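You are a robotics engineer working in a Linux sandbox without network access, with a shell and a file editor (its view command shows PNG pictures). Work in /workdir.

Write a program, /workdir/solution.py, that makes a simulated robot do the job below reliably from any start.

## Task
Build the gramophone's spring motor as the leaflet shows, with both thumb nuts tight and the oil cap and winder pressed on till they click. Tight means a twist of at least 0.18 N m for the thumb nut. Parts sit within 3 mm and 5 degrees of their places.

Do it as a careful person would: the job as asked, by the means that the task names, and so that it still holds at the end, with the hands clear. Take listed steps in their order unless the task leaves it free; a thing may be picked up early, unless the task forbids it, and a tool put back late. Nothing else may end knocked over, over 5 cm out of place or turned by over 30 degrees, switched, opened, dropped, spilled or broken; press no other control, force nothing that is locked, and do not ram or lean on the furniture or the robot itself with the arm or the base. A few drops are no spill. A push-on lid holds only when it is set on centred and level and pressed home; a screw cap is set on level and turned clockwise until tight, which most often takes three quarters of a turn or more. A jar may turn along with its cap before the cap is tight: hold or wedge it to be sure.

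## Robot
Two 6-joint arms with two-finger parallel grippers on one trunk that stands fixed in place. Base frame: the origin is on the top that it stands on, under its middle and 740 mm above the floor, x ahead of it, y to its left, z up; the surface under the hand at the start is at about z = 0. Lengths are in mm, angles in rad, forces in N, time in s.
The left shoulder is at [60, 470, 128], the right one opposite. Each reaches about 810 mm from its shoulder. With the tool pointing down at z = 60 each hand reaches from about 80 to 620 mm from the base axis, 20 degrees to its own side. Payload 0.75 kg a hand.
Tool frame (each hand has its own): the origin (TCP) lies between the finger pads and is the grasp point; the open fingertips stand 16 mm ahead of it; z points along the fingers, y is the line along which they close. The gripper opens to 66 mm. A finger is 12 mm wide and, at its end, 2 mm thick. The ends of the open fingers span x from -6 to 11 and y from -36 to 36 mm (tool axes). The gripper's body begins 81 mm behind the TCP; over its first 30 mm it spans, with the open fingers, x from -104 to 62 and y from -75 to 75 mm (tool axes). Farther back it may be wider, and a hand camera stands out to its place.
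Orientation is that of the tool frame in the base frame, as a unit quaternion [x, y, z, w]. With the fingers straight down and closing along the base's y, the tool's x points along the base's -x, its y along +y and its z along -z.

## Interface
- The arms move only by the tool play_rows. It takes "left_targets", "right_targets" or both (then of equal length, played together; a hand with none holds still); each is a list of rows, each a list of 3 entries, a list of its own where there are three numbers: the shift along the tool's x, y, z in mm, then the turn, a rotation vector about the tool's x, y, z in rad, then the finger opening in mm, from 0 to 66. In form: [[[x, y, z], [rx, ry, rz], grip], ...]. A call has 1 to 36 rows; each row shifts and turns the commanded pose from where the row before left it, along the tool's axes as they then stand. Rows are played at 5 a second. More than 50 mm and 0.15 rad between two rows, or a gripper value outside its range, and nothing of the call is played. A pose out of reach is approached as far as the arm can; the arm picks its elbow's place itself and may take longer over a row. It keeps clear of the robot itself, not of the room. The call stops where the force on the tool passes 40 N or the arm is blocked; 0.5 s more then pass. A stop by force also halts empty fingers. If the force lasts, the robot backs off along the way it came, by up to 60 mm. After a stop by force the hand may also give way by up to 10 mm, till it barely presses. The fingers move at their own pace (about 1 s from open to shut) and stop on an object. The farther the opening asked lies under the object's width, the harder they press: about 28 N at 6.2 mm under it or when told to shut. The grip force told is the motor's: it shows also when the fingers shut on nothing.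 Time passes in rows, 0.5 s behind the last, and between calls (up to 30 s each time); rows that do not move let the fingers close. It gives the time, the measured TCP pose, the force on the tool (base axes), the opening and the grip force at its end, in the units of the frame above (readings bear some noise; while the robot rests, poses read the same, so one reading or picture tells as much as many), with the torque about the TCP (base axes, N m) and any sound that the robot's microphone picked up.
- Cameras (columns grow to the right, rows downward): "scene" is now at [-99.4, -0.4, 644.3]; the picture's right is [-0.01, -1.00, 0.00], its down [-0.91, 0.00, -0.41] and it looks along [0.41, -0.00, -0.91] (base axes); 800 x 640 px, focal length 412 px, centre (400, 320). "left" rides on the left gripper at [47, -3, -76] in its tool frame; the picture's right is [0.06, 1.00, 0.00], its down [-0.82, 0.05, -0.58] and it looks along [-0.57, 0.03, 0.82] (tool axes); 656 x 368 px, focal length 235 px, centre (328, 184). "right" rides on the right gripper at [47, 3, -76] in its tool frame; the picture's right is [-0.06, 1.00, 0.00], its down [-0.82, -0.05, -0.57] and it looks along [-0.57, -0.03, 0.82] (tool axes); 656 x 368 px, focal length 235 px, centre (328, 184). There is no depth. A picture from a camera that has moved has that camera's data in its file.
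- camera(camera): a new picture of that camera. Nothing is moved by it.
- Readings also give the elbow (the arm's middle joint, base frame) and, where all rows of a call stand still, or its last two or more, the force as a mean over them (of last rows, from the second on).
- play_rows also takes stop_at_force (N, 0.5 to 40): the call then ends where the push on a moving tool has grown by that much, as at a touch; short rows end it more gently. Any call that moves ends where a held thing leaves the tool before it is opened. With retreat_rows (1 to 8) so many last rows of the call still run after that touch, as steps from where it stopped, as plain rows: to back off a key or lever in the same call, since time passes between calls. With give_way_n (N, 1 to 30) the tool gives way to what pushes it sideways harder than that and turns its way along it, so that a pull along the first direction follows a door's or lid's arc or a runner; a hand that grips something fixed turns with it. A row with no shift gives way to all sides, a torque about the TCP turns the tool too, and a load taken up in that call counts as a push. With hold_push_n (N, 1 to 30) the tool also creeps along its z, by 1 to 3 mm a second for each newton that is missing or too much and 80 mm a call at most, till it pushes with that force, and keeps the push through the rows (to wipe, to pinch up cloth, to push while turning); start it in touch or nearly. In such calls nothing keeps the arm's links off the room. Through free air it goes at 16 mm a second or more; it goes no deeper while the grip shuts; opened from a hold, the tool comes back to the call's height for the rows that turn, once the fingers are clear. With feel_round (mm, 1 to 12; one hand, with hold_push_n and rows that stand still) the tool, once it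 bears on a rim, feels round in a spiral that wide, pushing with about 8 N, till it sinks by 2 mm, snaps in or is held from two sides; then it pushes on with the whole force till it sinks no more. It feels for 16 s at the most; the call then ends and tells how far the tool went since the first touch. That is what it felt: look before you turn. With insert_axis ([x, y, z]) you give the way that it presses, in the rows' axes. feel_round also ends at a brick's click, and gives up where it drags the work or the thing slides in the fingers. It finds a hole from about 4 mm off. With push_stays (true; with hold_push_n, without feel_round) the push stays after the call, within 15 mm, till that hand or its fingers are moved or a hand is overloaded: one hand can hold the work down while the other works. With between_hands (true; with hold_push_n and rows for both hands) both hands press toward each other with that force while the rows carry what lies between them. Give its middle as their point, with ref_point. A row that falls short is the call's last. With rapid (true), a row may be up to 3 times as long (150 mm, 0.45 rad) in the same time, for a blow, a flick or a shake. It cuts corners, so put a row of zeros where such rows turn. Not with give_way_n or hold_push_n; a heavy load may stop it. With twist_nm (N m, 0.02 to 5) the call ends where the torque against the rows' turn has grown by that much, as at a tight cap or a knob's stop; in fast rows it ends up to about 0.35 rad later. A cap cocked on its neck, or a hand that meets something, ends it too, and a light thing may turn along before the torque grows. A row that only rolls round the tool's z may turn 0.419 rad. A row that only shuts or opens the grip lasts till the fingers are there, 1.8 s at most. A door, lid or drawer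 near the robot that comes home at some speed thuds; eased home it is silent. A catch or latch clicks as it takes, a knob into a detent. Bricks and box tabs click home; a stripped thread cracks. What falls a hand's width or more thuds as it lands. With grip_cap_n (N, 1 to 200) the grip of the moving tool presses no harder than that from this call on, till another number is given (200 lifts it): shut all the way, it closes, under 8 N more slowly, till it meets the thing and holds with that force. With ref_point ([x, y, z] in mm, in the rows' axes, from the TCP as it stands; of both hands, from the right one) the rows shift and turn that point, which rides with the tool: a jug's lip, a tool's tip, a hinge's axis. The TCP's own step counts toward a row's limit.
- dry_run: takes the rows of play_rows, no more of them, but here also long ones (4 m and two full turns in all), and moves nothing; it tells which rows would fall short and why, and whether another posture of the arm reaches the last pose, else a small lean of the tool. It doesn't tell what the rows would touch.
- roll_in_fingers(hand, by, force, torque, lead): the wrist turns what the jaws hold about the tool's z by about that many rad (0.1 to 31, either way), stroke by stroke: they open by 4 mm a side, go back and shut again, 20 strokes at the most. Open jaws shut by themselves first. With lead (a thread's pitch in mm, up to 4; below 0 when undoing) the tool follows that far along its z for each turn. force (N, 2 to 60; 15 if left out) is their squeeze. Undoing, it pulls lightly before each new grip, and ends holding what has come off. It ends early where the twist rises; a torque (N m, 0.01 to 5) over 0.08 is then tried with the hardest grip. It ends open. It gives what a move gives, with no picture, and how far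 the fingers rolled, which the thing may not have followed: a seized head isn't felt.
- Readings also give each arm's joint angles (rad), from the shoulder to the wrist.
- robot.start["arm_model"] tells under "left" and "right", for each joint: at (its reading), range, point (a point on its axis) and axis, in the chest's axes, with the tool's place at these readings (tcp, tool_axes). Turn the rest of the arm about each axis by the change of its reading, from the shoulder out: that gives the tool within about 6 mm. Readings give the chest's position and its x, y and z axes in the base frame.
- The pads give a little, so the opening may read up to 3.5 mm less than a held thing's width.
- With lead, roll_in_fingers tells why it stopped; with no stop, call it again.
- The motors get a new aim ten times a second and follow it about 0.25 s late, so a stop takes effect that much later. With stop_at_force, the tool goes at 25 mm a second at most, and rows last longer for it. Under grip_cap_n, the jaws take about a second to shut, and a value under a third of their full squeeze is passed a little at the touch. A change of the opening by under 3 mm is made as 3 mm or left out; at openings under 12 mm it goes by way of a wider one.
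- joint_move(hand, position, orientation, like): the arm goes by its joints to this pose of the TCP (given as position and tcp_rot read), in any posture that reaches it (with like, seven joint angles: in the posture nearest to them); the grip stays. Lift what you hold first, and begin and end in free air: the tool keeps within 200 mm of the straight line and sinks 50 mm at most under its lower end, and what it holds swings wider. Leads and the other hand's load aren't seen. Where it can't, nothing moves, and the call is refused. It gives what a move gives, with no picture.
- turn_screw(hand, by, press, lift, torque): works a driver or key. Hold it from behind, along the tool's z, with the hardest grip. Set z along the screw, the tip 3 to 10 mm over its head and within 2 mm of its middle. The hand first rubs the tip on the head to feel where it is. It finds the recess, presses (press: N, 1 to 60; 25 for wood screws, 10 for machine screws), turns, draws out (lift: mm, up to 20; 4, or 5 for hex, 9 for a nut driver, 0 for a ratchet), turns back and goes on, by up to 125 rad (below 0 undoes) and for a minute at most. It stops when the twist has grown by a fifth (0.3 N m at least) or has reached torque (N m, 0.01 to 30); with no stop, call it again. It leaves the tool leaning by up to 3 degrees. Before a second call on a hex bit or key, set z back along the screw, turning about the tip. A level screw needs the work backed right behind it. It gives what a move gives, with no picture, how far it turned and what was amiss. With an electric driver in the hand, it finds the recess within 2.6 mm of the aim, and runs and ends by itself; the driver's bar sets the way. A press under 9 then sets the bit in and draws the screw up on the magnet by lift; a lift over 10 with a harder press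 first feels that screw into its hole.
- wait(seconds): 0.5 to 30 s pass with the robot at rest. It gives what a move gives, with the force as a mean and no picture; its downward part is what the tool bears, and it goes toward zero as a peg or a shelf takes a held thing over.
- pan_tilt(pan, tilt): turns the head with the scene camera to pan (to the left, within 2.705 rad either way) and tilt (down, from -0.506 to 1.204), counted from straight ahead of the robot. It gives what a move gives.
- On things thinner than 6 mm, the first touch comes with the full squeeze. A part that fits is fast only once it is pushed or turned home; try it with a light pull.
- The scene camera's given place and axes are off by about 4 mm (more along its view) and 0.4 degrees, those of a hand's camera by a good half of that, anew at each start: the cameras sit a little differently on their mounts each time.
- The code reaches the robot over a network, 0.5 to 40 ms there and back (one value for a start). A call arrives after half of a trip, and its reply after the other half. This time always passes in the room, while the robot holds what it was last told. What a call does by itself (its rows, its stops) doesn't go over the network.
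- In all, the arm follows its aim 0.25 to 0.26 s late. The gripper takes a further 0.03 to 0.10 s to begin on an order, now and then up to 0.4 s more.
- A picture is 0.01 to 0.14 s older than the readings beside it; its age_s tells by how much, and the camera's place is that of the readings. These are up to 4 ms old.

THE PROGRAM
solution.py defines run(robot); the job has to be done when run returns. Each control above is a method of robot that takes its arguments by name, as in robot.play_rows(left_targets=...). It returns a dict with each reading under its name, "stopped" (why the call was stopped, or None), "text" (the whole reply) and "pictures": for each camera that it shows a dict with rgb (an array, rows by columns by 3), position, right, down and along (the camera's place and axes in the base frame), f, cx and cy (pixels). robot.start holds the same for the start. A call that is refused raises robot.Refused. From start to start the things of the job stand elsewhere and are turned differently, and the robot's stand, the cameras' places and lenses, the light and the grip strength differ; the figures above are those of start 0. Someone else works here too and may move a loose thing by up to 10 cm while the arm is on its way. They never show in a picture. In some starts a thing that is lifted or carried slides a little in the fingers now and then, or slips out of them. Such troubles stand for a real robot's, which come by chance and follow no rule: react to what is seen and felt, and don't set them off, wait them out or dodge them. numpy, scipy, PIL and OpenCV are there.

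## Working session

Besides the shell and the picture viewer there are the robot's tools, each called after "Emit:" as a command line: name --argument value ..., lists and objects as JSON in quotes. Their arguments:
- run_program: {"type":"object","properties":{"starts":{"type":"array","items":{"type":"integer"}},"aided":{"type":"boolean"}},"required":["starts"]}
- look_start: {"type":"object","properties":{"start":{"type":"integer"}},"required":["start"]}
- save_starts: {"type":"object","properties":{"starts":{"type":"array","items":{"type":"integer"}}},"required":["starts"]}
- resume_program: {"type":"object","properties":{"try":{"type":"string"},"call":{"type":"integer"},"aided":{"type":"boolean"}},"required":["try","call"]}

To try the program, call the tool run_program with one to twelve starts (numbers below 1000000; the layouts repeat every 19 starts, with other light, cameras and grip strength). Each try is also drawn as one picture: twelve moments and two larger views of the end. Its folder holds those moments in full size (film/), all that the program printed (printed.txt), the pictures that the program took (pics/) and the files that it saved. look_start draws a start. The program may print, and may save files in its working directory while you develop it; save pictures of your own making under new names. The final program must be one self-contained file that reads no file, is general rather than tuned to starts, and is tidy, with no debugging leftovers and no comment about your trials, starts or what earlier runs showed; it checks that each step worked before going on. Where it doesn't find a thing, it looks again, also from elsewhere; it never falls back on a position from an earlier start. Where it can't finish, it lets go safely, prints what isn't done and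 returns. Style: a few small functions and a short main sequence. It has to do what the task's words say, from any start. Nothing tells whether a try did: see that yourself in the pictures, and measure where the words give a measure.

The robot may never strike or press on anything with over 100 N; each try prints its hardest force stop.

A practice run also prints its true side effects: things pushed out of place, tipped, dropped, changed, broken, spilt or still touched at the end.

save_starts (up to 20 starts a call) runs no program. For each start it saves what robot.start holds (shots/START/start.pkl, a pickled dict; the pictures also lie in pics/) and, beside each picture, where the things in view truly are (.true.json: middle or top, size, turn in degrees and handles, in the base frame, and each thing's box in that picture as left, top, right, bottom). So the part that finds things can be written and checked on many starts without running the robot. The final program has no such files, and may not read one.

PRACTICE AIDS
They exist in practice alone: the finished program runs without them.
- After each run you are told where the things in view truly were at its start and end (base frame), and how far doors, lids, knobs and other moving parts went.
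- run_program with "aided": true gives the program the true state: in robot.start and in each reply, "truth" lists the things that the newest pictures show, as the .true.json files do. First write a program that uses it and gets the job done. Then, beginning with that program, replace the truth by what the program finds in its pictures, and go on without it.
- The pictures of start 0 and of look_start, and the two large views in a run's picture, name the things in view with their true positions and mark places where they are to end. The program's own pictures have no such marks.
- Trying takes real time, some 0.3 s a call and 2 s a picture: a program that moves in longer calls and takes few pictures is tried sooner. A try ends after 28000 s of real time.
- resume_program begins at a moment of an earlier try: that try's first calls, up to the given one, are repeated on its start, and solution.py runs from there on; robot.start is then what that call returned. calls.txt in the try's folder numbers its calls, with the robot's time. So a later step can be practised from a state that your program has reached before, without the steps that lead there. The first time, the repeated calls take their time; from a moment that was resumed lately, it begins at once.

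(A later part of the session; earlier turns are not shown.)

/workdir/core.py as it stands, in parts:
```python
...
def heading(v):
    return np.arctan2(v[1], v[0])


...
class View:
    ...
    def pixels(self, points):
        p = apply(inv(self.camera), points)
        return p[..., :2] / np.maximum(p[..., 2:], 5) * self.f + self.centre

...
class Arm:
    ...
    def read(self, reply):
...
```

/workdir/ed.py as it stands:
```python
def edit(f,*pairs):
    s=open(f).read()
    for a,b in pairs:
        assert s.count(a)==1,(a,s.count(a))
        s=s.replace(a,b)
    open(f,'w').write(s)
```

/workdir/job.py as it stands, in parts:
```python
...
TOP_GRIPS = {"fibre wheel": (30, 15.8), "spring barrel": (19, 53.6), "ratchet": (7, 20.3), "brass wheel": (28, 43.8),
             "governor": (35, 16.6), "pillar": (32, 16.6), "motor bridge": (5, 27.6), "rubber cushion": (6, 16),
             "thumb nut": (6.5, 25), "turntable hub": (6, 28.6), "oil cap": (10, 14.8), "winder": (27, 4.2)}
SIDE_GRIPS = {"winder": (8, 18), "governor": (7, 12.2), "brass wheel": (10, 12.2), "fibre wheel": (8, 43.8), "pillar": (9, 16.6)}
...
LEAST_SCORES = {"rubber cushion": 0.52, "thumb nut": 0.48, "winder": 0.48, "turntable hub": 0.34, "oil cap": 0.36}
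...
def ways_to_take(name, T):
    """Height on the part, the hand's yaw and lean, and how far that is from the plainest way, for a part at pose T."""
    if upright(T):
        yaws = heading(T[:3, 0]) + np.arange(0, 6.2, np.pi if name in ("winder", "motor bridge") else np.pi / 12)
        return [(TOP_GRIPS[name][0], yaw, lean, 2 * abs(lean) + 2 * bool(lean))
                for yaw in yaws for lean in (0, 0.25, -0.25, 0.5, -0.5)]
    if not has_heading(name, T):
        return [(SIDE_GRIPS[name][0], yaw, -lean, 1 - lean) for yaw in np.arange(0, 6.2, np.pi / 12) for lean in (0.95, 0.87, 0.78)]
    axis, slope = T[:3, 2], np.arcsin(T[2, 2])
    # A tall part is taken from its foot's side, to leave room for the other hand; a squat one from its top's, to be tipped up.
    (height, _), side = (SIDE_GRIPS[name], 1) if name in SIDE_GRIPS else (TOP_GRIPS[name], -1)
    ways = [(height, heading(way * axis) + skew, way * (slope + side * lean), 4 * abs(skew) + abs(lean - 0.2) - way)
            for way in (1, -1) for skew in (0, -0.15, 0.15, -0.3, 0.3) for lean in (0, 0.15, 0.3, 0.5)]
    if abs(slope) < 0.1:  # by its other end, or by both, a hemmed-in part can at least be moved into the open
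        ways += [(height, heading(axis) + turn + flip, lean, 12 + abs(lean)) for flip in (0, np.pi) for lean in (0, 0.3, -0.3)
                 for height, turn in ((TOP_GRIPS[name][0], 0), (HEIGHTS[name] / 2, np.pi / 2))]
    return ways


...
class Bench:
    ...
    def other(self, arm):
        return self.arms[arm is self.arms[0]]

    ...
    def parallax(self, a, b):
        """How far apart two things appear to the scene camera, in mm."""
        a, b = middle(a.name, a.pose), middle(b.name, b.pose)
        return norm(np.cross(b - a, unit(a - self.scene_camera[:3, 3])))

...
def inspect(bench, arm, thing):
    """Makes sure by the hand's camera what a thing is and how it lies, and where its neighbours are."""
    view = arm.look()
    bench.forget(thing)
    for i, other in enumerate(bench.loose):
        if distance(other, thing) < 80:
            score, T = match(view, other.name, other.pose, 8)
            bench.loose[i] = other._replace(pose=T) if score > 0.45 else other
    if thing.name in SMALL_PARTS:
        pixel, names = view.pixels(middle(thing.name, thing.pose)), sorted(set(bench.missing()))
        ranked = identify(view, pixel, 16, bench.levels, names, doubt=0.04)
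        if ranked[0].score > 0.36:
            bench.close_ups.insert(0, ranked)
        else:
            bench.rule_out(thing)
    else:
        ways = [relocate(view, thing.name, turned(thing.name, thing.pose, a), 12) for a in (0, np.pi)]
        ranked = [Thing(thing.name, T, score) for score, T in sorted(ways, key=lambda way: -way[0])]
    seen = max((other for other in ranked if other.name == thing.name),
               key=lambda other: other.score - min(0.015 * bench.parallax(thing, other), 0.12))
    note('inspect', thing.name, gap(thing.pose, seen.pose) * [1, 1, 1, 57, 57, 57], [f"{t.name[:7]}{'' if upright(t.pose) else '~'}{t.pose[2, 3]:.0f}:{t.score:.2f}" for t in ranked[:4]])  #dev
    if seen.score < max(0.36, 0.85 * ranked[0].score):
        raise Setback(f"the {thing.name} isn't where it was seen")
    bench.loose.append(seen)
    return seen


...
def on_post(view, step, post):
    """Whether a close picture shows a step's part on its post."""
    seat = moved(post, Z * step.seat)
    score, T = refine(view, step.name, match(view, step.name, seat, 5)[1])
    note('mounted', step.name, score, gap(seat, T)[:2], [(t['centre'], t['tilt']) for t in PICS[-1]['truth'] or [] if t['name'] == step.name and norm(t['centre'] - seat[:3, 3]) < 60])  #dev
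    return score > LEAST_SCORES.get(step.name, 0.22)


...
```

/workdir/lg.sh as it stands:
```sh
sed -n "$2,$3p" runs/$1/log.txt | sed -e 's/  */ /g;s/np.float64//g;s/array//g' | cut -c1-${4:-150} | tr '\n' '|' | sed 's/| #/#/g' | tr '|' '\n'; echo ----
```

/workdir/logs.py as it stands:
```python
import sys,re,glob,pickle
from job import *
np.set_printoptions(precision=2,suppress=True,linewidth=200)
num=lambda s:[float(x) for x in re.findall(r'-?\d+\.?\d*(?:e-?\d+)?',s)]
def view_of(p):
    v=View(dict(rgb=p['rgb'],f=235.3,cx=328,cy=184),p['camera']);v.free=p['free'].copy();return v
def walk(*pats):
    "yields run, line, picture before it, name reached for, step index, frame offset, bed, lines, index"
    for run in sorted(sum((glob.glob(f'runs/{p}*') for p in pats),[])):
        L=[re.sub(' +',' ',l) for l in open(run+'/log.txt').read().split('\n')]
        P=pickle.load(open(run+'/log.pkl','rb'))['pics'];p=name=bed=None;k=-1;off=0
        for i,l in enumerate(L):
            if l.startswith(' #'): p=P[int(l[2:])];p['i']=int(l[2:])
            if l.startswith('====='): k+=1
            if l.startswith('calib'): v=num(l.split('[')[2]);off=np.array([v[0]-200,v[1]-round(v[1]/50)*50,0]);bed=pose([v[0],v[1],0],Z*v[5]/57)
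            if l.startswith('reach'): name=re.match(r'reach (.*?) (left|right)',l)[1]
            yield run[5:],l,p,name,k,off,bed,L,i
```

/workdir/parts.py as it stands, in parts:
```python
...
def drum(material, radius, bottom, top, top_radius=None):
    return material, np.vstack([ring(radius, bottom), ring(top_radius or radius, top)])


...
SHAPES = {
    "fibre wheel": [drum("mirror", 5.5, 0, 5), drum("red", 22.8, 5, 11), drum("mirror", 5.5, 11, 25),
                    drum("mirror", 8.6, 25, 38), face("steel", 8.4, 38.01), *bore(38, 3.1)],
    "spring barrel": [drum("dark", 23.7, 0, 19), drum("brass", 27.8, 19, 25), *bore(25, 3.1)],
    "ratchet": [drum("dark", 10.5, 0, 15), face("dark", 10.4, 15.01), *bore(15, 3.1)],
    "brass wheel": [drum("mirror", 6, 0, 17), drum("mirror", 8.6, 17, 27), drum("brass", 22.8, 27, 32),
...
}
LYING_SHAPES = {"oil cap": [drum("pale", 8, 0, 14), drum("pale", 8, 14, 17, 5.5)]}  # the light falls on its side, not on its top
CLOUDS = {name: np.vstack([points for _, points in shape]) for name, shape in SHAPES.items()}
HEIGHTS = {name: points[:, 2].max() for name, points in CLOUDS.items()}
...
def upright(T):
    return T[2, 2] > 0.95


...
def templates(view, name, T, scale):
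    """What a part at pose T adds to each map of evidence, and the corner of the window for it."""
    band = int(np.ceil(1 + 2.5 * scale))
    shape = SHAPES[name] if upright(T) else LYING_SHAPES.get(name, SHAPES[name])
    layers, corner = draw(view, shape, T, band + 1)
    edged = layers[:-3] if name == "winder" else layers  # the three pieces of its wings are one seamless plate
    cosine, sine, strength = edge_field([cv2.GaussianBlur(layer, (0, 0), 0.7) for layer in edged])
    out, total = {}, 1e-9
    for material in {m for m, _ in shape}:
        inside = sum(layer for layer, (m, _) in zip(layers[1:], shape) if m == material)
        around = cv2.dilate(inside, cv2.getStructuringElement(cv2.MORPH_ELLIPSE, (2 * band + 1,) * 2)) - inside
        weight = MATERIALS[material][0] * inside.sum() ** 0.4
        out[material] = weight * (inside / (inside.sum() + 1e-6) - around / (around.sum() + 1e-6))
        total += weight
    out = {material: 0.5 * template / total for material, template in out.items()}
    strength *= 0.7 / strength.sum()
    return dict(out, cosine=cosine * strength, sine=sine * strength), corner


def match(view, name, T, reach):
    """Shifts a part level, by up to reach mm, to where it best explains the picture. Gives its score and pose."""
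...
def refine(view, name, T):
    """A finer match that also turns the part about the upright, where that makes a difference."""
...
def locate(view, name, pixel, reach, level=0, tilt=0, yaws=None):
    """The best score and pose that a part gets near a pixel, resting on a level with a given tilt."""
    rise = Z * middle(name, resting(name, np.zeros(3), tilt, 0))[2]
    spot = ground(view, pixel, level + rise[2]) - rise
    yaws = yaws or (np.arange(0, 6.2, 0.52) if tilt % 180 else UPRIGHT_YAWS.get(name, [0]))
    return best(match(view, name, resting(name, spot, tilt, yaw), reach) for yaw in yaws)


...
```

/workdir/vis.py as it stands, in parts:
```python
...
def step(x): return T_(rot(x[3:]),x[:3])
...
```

```bash
cd /workdir && python3 - <<'E'
from ed import edit
edit('parts.py',
('''LYING_SHAPES = {"oil cap": [drum("pale", 8, 0, 14), drum("pale", 8, 14, 17, 5.5)]}  # the light falls on its side, not on its top
''','''# Seen from close by, a cap on its side is as bright there as on its top.
LYING_SHAPES = {"oil cap": [drum("pale", 8, 0, 14), drum("pale", 8, 14, 17, 5.5)]}
'''),
('''    shape = SHAPES[name] if upright(T) else LYING_SHAPES.get(name, SHAPES[name])
''','''    shape = SHAPES[name] if upright(T) or scale < 1 else LYING_SHAPES.get(name, SHAPES[name])
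'''))
E
cat > h4.py <<'E'
from logs import *
cv2.setNumThreads(1)
def job(pat):
    out=[]
    for run,l,p,name,k,off,bed,L,i in walk(pat):
        if l.startswith('inspect') and name!='motor bridge':
            r=[x for x in L[:i] if x.startswith('reach')][-1];v=np.array(num(r.split('[')[1].split(']')[0]))
            ranked=re.findall(r"'(.{1,7}?)(~?)(-?\d+):(\d\.\d+)'",l)
            own=max([float(s) for n,_,_,s in ranked if n==name[:7]]+[0])
            if v[2]>40: continue
            w=view_of(p);px=w.pixels(v+Z*8)
            s=refine(w,'oil cap',locate(w,'oil cap',px,16,0,90)[1])[0]-0.04
            out.append((round(own-s,2),round(own,2),round(s,2),name,run,p['i']))
    return out
from multiprocessing import Pool
R=sum(Pool(2).map(job,[r[5:] for p in ('025','031','035','038') for r in glob.glob(f'runs/{p}_*')]),[])
R=sorted(set(R));print(len(R))
for r in R[:25]: print(*r)
E
time python3 h4.py
```

```text
779
-0.15 0 0.15 pillar 035_start46 56
0.06 0.42 0.36 turntable hub 038_start138 112
0.08 0.46 0.38 turntable hub 038_start149 101
0.09 0.46 0.37 turntable hub 038_start145 98
0.09 0.53 0.44 oil cap 025_start43 125
0.09 0.54 0.45 oil cap 025_start59 134
0.11 0.43 0.32 turntable hub 031_start102 103
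0.11 0.53 0.42 oil cap 038_start149 107
0.12 0.43 0.31 turntable hub 025_start58 115
0.13 0.46 0.33 turntable hub 035_start122 118
0.13 0.47 0.34 turntable hub 025_start51 127
0.13 0.5 0.37 oil cap 031_start117 107
0.13 0.68 0.55 oil cap 025_start47 159
0.14 0.5 0.36 turntable hub 031_start107 104
0.15 0.49 0.34 turntable hub 025_start46 130
0.15 0.49 0.34 turntable hub 031_start115 103
0.15 0.54 0.39 oil cap 025_start61 119
0.15 0.58 0.43 oil cap 025_start51 134
0.15 0.61 0.46 oil cap 031_start112 114
0.16 0.5 0.34 turntable hub 035_start115 101
0.16 0.52 0.36 oil cap 025_start55 126
0.16 0.66 0.5 oil cap 031_start118 107
0.16 0.71 0.55 oil cap 031_start102 109
0.17 0.52 0.35 turntable hub 025_start43 118
0.17 0.52 0.35 turntable hub 025_start59 127
real	1m53.733s
user	2m59.471s
sys	0m6.384s
```

```bash
cd /workdir && python3 - <<'E'
from ed import edit
edit('job.py',
('''    (height, _), side = (SIDE_GRIPS[name], 1) if name in SIDE_GRIPS else (TOP_GRIPS[name], -1)
    ways = [(height, heading(way * axis) + skew, way * (slope + side * lean), 4 * abs(skew) + abs(lean - 0.2) - way)
''','''    (height, _), side, best_lean = (SIDE_GRIPS[name], 1, 0.2) if name in SIDE_GRIPS else (TOP_GRIPS[name], -1, 0.4)
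    ways = [(height, heading(way * axis) + skew, way * (slope + side * lean), 4 * abs(skew) + abs(lean - best_lean) - way)
'''),
('''    return score > LEAST_SCORES.get(step.name, 0.22)''','''    return score > LEAST_SCORES.get(step.name, 0.22) and norm(gap(seat, T)[:2]) < 7'''))
E
mv hook.py hook_lay.py; ls runs/048_start139/*.pkl; echo runs/048_start139/state14_1033.pkl > resume.txt; wc -l runs/048_start139/calls.txt; sed -n 1031,1035p runs/048_start139/calls.txt
```

```text
runs/048_start139/log.pkl
runs/048_start139/state10_638.pkl
runs/048_start139/state11_744.pkl
runs/048_start139/state12_859.pkl
runs/048_start139/state13_993.pkl
runs/048_start139/state14_1033.pkl
2635 runs/048_start139/calls.txt
1031 1244.3 s play_rows
1032 1245.2 s play_rows
1033 1245.2 s camera
1034 1245.4 s dry_run
1035 1249.2 s play_rows
```

Emit:
resume_program --try "048_start139" --call 1032 --aided true

```text
start 139: the program ran to its end; ended at 1737 s after 451 calls; force stops 0; side effects: none; picture: runs/049_start139/film.png
truly, at the start (base frame, mm): fibre wheel middle [55.0, 123.0, 19.0], turned -164.0 degrees; spring barrel middle [79.0, 316.0, 13.0], turned 143.0 degrees; brass wheel middle [359.0, 337.0, 20.0], turned -47.0 degrees; ratchet middle [53.0, -71.0, 8.0], turned -15.0 degrees; governor middle [42.0, 216.0, 20.0], turned 125.0 degrees; motor bridge middle [283.0, -232.0, 27.0], turned -90.0 degrees; pillar middle [315.0, 29.0, 21.0], turned 84.0 degrees; rubber cushion middle [95.0, -344.0, 5.0], turned 56.0 degrees; pillar middle [107.0, -252.0, 21.0], turned 109.0 degrees; rubber cushion middle [392.0, 140.0, 5.0], turned 66.0 degrees; turntable hub middle [162.0, 339.0, 9.0], turned 34.0 degrees; thumb nut middle [408.0, -224.0, 7.0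], turned -110.0 degrees; thumb nut middle [198.0, -240.0, 7.0], turned 56.0 degrees; oil cap middle [125.0, -173.0, 9.0], turned 25.0 degrees; winder middle [297.0, 138.0, 9.0], turned -70.0 degrees; bridge rest middle [283.0, -232.0, 11.0], turned -90.0 degrees
truly, at the end (base frame, mm): fibre wheel middle [200.0, 27.0, 37.0], turned -177.0 degrees; spring barrel middle [200.0, 95.0, 31.0], turned -170.0 degrees; brass wheel middle [200.0, 59.0, 38.0], turned -106.0 degrees; governor middle [198.0, -4.0, 38.0], turned 122.0 degrees; motor bridge middle [200.0, 50.0, 64.0], turned -90.0 degrees; pillar middle [200.0, 140.0, 39.0], turned 69.0 degrees; pillar middle [200.0, -40.0, 39.0], turned 124.0 degrees; turntable hub middle [200.0, 27.0, 77.0], turned 5.0 degrees; thumb nut middle [200.0, -40.0, 84.0], turned -55.0 degrees; thumb nut middle [200.0, 140.0, 84.0], turned -170.0 degrees; oil cap middle [200.0, -3.0, 78.0], turned 77.0 degrees; winder middle [191.0, -326.0, 9.0], turned 8.0 degrees; wheel board middle [296.0, 313.0, 13.0], turned -79.0 degrees; bridge rest middle [282.0, -232.0, 11.0], turned -90.0 degrees; mug middle [570.0, -480.0, 48.0], turned -78.0 degrees; motor bed middle [200.0, 50.0, 48.0], turned -90.0 degrees
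Setback with the oil cap: the oil cap isn't where it was seen
Setback with the oil cap: the oil cap doesn't look the same from two sides
Setback with the oil cap: the oil cap doesn't look the same from two sides
Setback with the oil cap: the oil cap doesn't look the same from two sides
Setback with the oil cap: the oil cap doesn't look the same from two sides
Setback with the oil cap: the oil cap doesn't look the same from two sides
Setback with the oil cap: the oil cap doesn't look the same from two sides
Setback with the oil cap: the oil cap doesn't look the same from two sides
Setback with the oil cap: the oil cap doesn't look the same from two sides
```

```bash
cd /workdir && wc -l runs/049_start139/log.txt; ./lg.sh 049_start139 1 400 130 | awk 'NR<30 || NR>75'
```

```text
159 runs/049_start139/log.txt
===== oil cap 4 1035
survey 18 [('winder', [191.0, -326.0, 9.0], 108, 422)] []
reach oil cap left [315.6 58.7 0. ] yaw -60.0 lean 0.0 room 4#0
inspect oil cap [-0.1 0.1 0. 0. 0. 0. ] ['oil cap0:0.55', 'oil cap~8:0.51']#1
sight 0.35 [-0.7 0.2 0. 0. ]#2
sight 0.24 [-0.5 6.4 0. 0. ]
SETBACK the oil cap isn't where it was seen
survey 15 [('winder', [191.0, -326.0, 9.0], 108, 422)] []
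reach oil cap left [315.6 58.3 0. ] yaw -15.0 lean 0.0 room 4#3
inspect oil cap [ -0.3 -6.5 8. 4.5 124.5 124.5] ['oil cap~8:0.60', 'oil cap0:0.50']
reach oil cap left [315.3 51.7 8. ] yaw 85.9 lean 17.19 room 4#4
inspect oil cap [ 0.3 7.2 -8. -4.5 -124.5 -124.5] ['oil cap0:0.58', 'oil cap~8:0.50']
reach oil cap left [315.6 58.9 0. ] yaw -15.0 lean 0.0 room 4#5
inspect oil cap [ -0.5 -7.2 8. 6. 123.8 123.8] ['oil cap~8:0.58', 'oil cap0:0.54']
reach oil cap left [315.1 51.7 8. ] yaw 84.47 lean 17.19 room 4#6
inspect oil cap [ 0.4 7.8 -8. -6. -123.8 -123.8] ['oil cap0:0.56', 'oil cap~8:0.51']
SETBACK the oil cap doesn't look the same from two sides
survey 16 [('winder', [191.0, -326.0, 9.0], 108, 422)] []
reach oil cap left [315.5 59.5 0. ] yaw -15.0 lean 0.0 room 4#7
inspect oil cap [ -0.3 -7.6 8. 6. 123.8 123.8] ['oil cap~8:0.62', 'oil cap0:0.55']
reach oil cap left [315.3 51.9 8. ] yaw 84.47 lean 17.19 room 4#8
inspect oil cap [ 0.7 7.5 -8. -6. -123.8 -123.8] ['oil cap0:0.59', 'oil cap~8:0.52']
reach oil cap left [315.9 59.4 0. ] yaw -15.0 lean 0.0 room 4#9
inspect oil cap [ -0.5 -7.5 8. 2.9 125.3 125.3] ['oil cap~8:0.59', 'oil cap0:0.56']
reach oil cap left [315.5 51.9 8. ] yaw 87.33 lean 17.19 room 4#10
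inspect oil cap [ 0. 7.2 -8. -2.9 -125.3 -125.3] ['oil cap0:0.57', 'oil cap~8:0.53']
SETBACK the oil cap doesn't look the same from two sides
survey 16 [('winder', [191.0, -326.0, 9.0], 108, 422)] []
reach oil cap left [315.5 59.1 0. ] yaw -15.0 lean 0.0 room 4#11
inspect oil cap [ 0.5 6.9 -8. -4.5 -124.5 -124.5] ['oil cap0:0.57', 'oil cap~8:0.51']
SETBACK the oil cap doesn't look the same from two sides
survey 14 [('winder', [191.0, -326.0, 9.0], 108, 422)] []
reach oil cap left [315.7 59.1 0. ] yaw -15.0 lean 0.0 room 4#31
inspect oil cap [ -0.4 -7.3 8. 4.5 124.5 124.5] ['oil cap~8:0.61', 'oil cap0:0.58']
reach oil cap left [315.3 51.8 8. ] yaw 85.9 lean 17.19 room 4#32
inspect oil cap [ 0.6 7.4 -8. -4.5 -124.5 -124.5] ['oil cap0:0.56', 'oil cap~8:0.47']
reach oil cap left [315.9 59.1 0. ] yaw -15.0 lean 0.0 room 4#33
inspect oil cap [ -0.6 -7.3 8. 4.5 124.5 124.5] ['oil cap~8:0.59', 'oil cap0:0.56']
reach oil cap left [315.3 51.9 8. ] yaw 85.9 lean 17.19 room 4#34
inspect oil cap [ 0.5 7.3 -8. -4.5 -124.5 -124.5] ['oil cap0:0.59', 'oil cap~8:0.53']
SETBACK the oil cap doesn't look the same from two sides
survey 17 [('winder', [191.0, -326.0, 9.0], 108, 422)] []
reach oil cap left [315.8 59.2 0. ] yaw -15.0 lean 0.0 room 4#35
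inspect oil cap [ -0.8 -7.2 8. 6. 123.8 123.8] ['oil cap~8:0.59', 'oil cap0:0.55']
reach oil cap left [315. 51.9 8. ] yaw 84.47 lean 17.19 room 4#36
inspect oil cap [ 0.3 -0. 0. 0. 0. 1.4] ['oil cap~8:0.55', 'oil cap0:0.52']#37
sight 0.6 [-0.1 0.2 -0. 0. ]
 push 3 [316. 65.3 16.3] [-3. 6.3 6.8] 
table at 1.72#38
sight 0.68 [0. 0.5 0. 0. ]
closed 14.8 30.0 14.8 [11.7 -0.1 17.2]
set aside oil cap [300.1 4.6 4.3]
 down [301. 4.2 5.1] [-0.3 3.1 8.4]
survey 13 [('winder', [191.0, -326.0, 9.0], 108, 422)] []
reach oil cap right [300.5 10.4 0. ] yaw 60.0 lean 0.0 room 4#39
inspect oil cap [-1.1 -0.8 0. 0. 0. 0. ] ['oil cap0:0.69', 'oil cap~8:0.47']#40
sight 0.72 [0.1 0. 0. 0. ]#41
sight 0.7 [-0.2 0.4 0. 0. ]
closed 14.8 30.2 14.8 [ 3. -0.4 22.3]#42
in hand 0.24 [-0.1 0.3 -0. -0. 0. -0. ] ([4.0, -2.0, 0.0], 0)
bed 0.99 [-0.5 -0.1 0.2] 0.11
settle gave up [-1.3 0.4 0.4]
near [ 0.6 -0.1 81.9 0.1 -0. 0.2] F [-1.1 -0.2 -0.7] 14.8
sunk [-0.6 -0.1 71.9 -0.9 0.6 0.2] F [-0.5 0.4 2.4] 14.8#43
on axis oil cap 0.32 [-0.2 0.2] ([4.0, -1.0, 1.0], 1)
lowered [-0.2 0.3 70.3 0.3 -0.2 0.3] F [2.3 8.2 2.2] 14.8
HEARD snap
 push 14 [195.4 1.7 91.4] [-1. -4.6 14.6] #44
mounted oil cap 0.8 [-0.5 0.5] [([200.0, -3.0, 78.0], 0)]
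----
```

View /workdir/runs/049_start139/film.png

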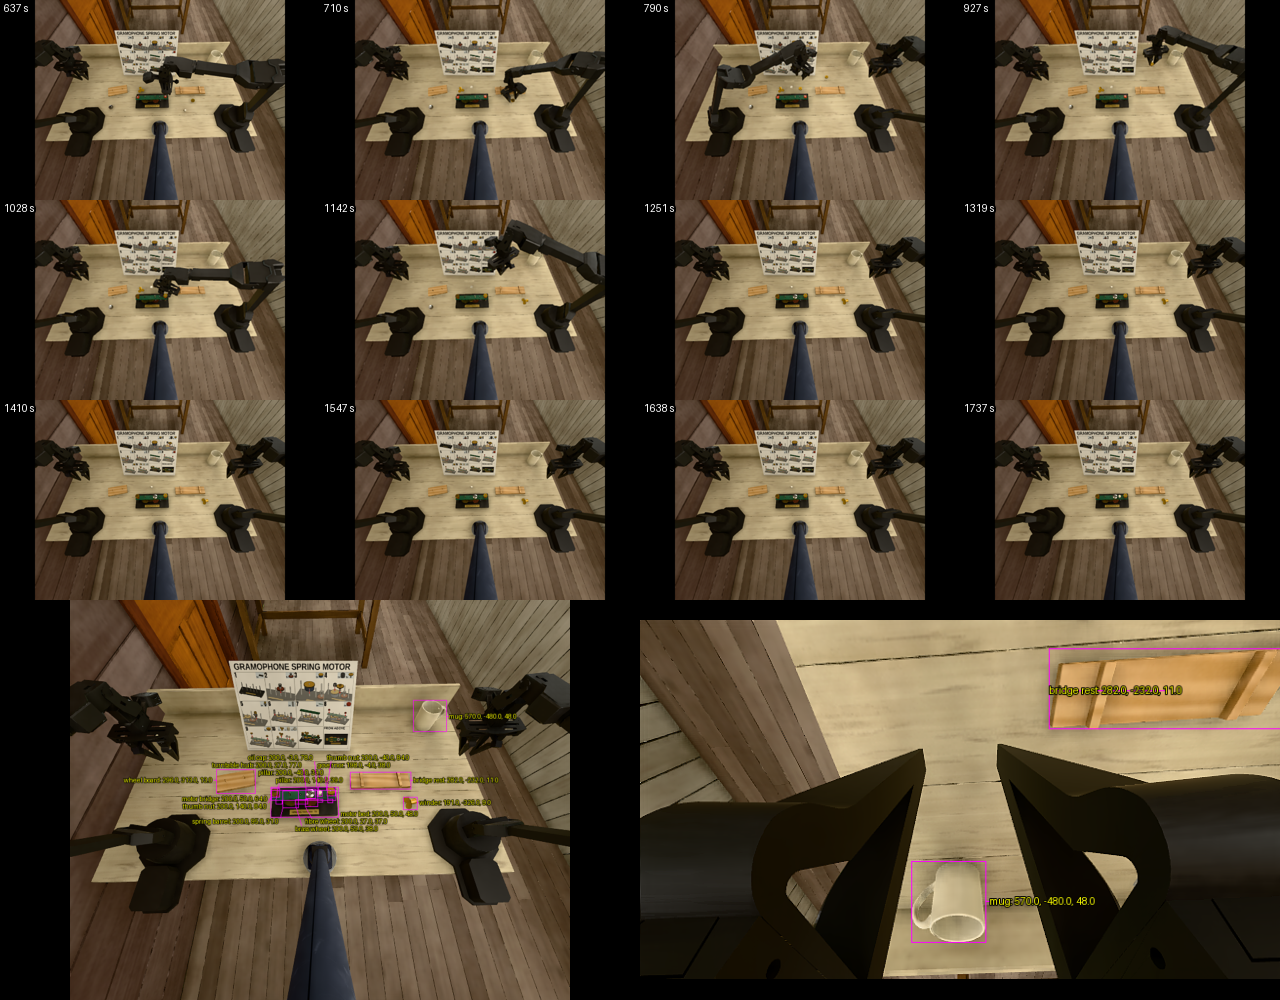

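```bash
cd /workdir && python3 - <<'E'
import glob,re
n=0
for f in sorted(glob.glob('runs/0[2-4]*/log.txt')):
    if not 25<=int(f[5:8])<48: continue
    L=[re.sub(' +',' ',l) for l in open(f).read().split('\n')]
    for i,l in enumerate(L):
        m=re.match(r'inspect (.*?) \[(.*?)\]',l)
        if m and m[1]!='motor bridge':
            g=[float(x) for x in m[2].split()]
            r=[(t,float(s)) for nm,t,_,s in re.findall(r"'(.{1,7}?)(~?)(-?\d+):(\d\.\d+)'",l) if nm==m[1][:7]]
            if abs(g[3])+abs(g[4])>20: print(f[5:-8],m[1],g[:5],r)
E
```

```text
025_start51 brass wheel [30.4, -11.4, 6.9, 40.6, -57.0] [('~', 0.6), ('', 0.31)]
030_start60 governor [-16.2, -0.2, 10.3, 37.7, 85.4] [('~', 0.52)]
031_start113 brass wheel [12.5, 0.8, 40.5, 179.1, 0.0] [('~', 0.79), ('', 0.55), ('~', 0.44)]
038_start142 brass wheel [11.2, 2.8, 40.5, 179.1, 0.0] [('~', 0.78), ('', 0.61)]
040_start142 brass wheel [10.9, 2.9, 40.5, 179.1, 0.0] [('~', 0.78), ('', 0.59)]
```

```bash
cd /workdir && python3 - <<'E'
from ed import edit
edit('job.py',
('''    """Makes sure by the hand's camera what a thing is and how it lies, and where its neighbours are."""
''','''    """Makes sure by the hand's camera what a thing is and how it lies, and where its neighbours are."""
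    def likelihood(other):
        """A match counts for less if it is far from the earlier sighting, or stands where that one lay."""
        return other.score - min(0.015 * bench.parallax(thing, other), 0.12) - 0.09 * (upright(other.pose) > upright(thing.pose))

'''),
('''    seen = max((other for other in ranked if other.name == thing.name),
               key=lambda other: other.score - min(0.015 * bench.parallax(thing, other), 0.12))
''','''    seen = max((other for other in ranked if other.name == thing.name), key=likelihood)
'''))
E
```

```text
(no output)
```

Emit:
resume_program --try "048_start139" --call 1032 --aided true

```text
start 139: the program ran to its end; ended at 1368 s after 117 calls; force stops 0; side effects: none; picture: runs/050_start139/film.png
truly, at the start (base frame, mm): fibre wheel middle [55.0, 123.0, 19.0], turned -164.0 degrees; spring barrel middle [79.0, 316.0, 13.0], turned 143.0 degrees; brass wheel middle [359.0, 337.0, 20.0], turned -47.0 degrees; ratchet middle [53.0, -71.0, 8.0], turned -15.0 degrees; governor middle [42.0, 216.0, 20.0], turned 125.0 degrees; motor bridge middle [283.0, -232.0, 27.0], turned -90.0 degrees; pillar middle [315.0, 29.0, 21.0], turned 84.0 degrees; rubber cushion middle [95.0, -344.0, 5.0], turned 56.0 degrees; pillar middle [107.0, -252.0, 21.0], turned 109.0 degrees; rubber cushion middle [392.0, 140.0, 5.0], turned 66.0 degrees; turntable hub middle [162.0, 339.0, 9.0], turned 34.0 degrees; thumb nut middle [408.0, -224.0, 7.0], turned -110.0 degrees; thumb nut middle [198.0, -240.0, 7.0], turned 56.0 degrees; oil cap middle [125.0, -173.0, 9.0], turned 25.0 degrees; winder middle [297.0, 138.0, 9.0], turned -70.0 degrees; bridge rest middle [283.0, -232.0, 11.0], turned -90.0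 degrees
truly, at the end (base frame, mm): fibre wheel middle [200.0, 27.0, 37.0], turned -177.0 degrees; spring barrel middle [200.0, 95.0, 31.0], turned -170.0 degrees; brass wheel middle [200.0, 59.0, 38.0], turned -106.0 degrees; governor middle [198.0, -4.0, 38.0], turned 122.0 degrees; motor bridge middle [200.0, 50.0, 64.0], turned -90.0 degrees; pillar middle [200.0, 140.0, 39.0], turned 69.0 degrees; pillar middle [200.0, -40.0, 39.0], turned 124.0 degrees; turntable hub middle [200.0, 27.0, 77.0], turned 5.0 degrees; thumb nut middle [200.0, -40.0, 84.0], turned -55.0 degrees; thumb nut middle [200.0, 140.0, 84.0], turned -170.0 degrees; oil cap middle [200.0, -3.0, 78.0], turned 65.0 degrees; winder middle [191.0, -326.0, 9.0], turned 8.0 degrees; wheel board middle [296.0, 313.0, 13.0], turned -79.0 degrees; bridge rest middle [282.0, -232.0, 11.0], turned -90.0 degrees; mug middle [570.0, -480.0, 48.0], turned -78.0 degrees; motor bed middle [200.0, 50.0, 48.0], turned -90.0 degrees
Setback with the oil cap: the oil cap isn't where it was seen
```

```bash
cd /workdir && rm -f hook.py && echo 15 > upto.txt && python3 build.py && cat build.py lint.py && python3 lint.py; wc -l solution.py; awk 'length>135' solution.py | wc -l; python3 -c "import ast;ast.parse(open('solution.py').read())"; cp solution.py final_v5.py; mkdir -p bak/c10b && cp core.py parts.py calib.py room.py job.py bak/c10b/
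```

```text
1885 lines; longest 132
import re,sys
HEAD='''"""Builds the gramophone's spring motor.

Both arms and all three cameras are first calibrated on the motor bed. Then each part is found by matching its shape
to the pictures, taken (a lying one is stood up by passing it from hand to hand), threaded onto its post, checked there
by the hand's camera and, where the leaflet asks for it, screwed tight or pressed home.
"""
'''
out=[]
for m in ('core','parts','calib','room','job'):
    L=[l for l in open(m+'.py').read().split('\n') if not l.rstrip().endswith('#dev') and not re.match(r'from (core|parts|calib|room) import',l)]
    out.append('\n'.join(L).strip('\n'))
s=HEAD+'\n\n\n'.join(out)+'\n'
s=re.sub(r'\n{4,}','\n\n\n',s)
assert 'note(' not in s and '#dev' not in s and 'PICS' not in s and 'truth' not in s
compile(s,'solution.py','exec')
open(sys.argv[1] if len(sys.argv)>1 else 'solution.py','w').write(s)
print(len(s.split('\n')),'lines; longest',max(map(len,s.split('\n'))))
import ast,sys,builtins,symtable,re
src=open('solution.py').read()
import importlib.util
spec=importlib.util.spec_from_file_location('s','solution.py');m=importlib.util.module_from_spec(spec);spec.loader.exec_module(m)
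def walk(t):
    for s in t.get_symbols():
        if s.is_global() and s.is_referenced() and not hasattr(m,s.get_name()) and not hasattr(builtins,s.get_name()): print('undefined',s.get_name(),t.get_name())
        if t.get_type()=='function' and s.is_local() and not s.is_referenced() and not s.get_name().startswith(('_','.')) and not any(s.get_name() in [x.get_name() for x in c.get_symbols()] for c in t.get_children()): print('unused local',s.get_name(),t.get_name())
    for c in t.get_children(): walk(c)
walk(symtable.symtable(src,'s','exec'))
tree=ast.parse(src)
names=[n.name for n in ast.walk(tree) if isinstance(n,(ast.FunctionDef,ast.ClassDef))]+[t.id for n in tree.body if isinstance(n,ast.Assign) for x in n.targets for t in ast.walk(x) if isinstance(t,ast.Name)]
for n in set(names):
    if len(re.findall(r'\b'+n+r'\b',src))<2: print('unused',n)
top=[n.name for n in tree.body if isinstance(n,(ast.FunctionDef,ast.ClassDef))]
print('dups',[n for n in set(top) if top.count(n)>1])
attrs={n.attr for n in ast.walk(tree) if isinstance(n,ast.Attribute)}
print([a for a in ('force','reply','truth','last_twist') if a in attrs])
undefined a top
undefined x top
undefined y top
undefined name top
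undefined shape top
undefined points top
undefined side top
unused local opening finger_points
unused local spans finger_outline
unused local self sample
unused local self sweep
unused local lever sink
unused local eye lambda
unused local half_x block
unused local half_y block
unused local d genexpr
unused local tones likeness
unused local level draw
unused local total templates
unused local eye bridge_outline
unused local bed misses
unused local errors misses
unused local least_area patches
unused local labels patches
unused local base robot_feet
unused local eye lambda
unused local half_y panel
unused local opening hand_points
unused local points skin
unused local axis ways_to_take
unused local height ways_to_take
unused local side ways_to_take
unused local best_lean ways_to_take
unused local without obstacles
unused local self route
unused local halfway route
unused local self approach
unused local taken search_bridge
unused local thing forget
unused local step arms_for
unused local points room_for
unused local avoid resting_places
unused run
dups []
[]
1884 solution.py
0
```

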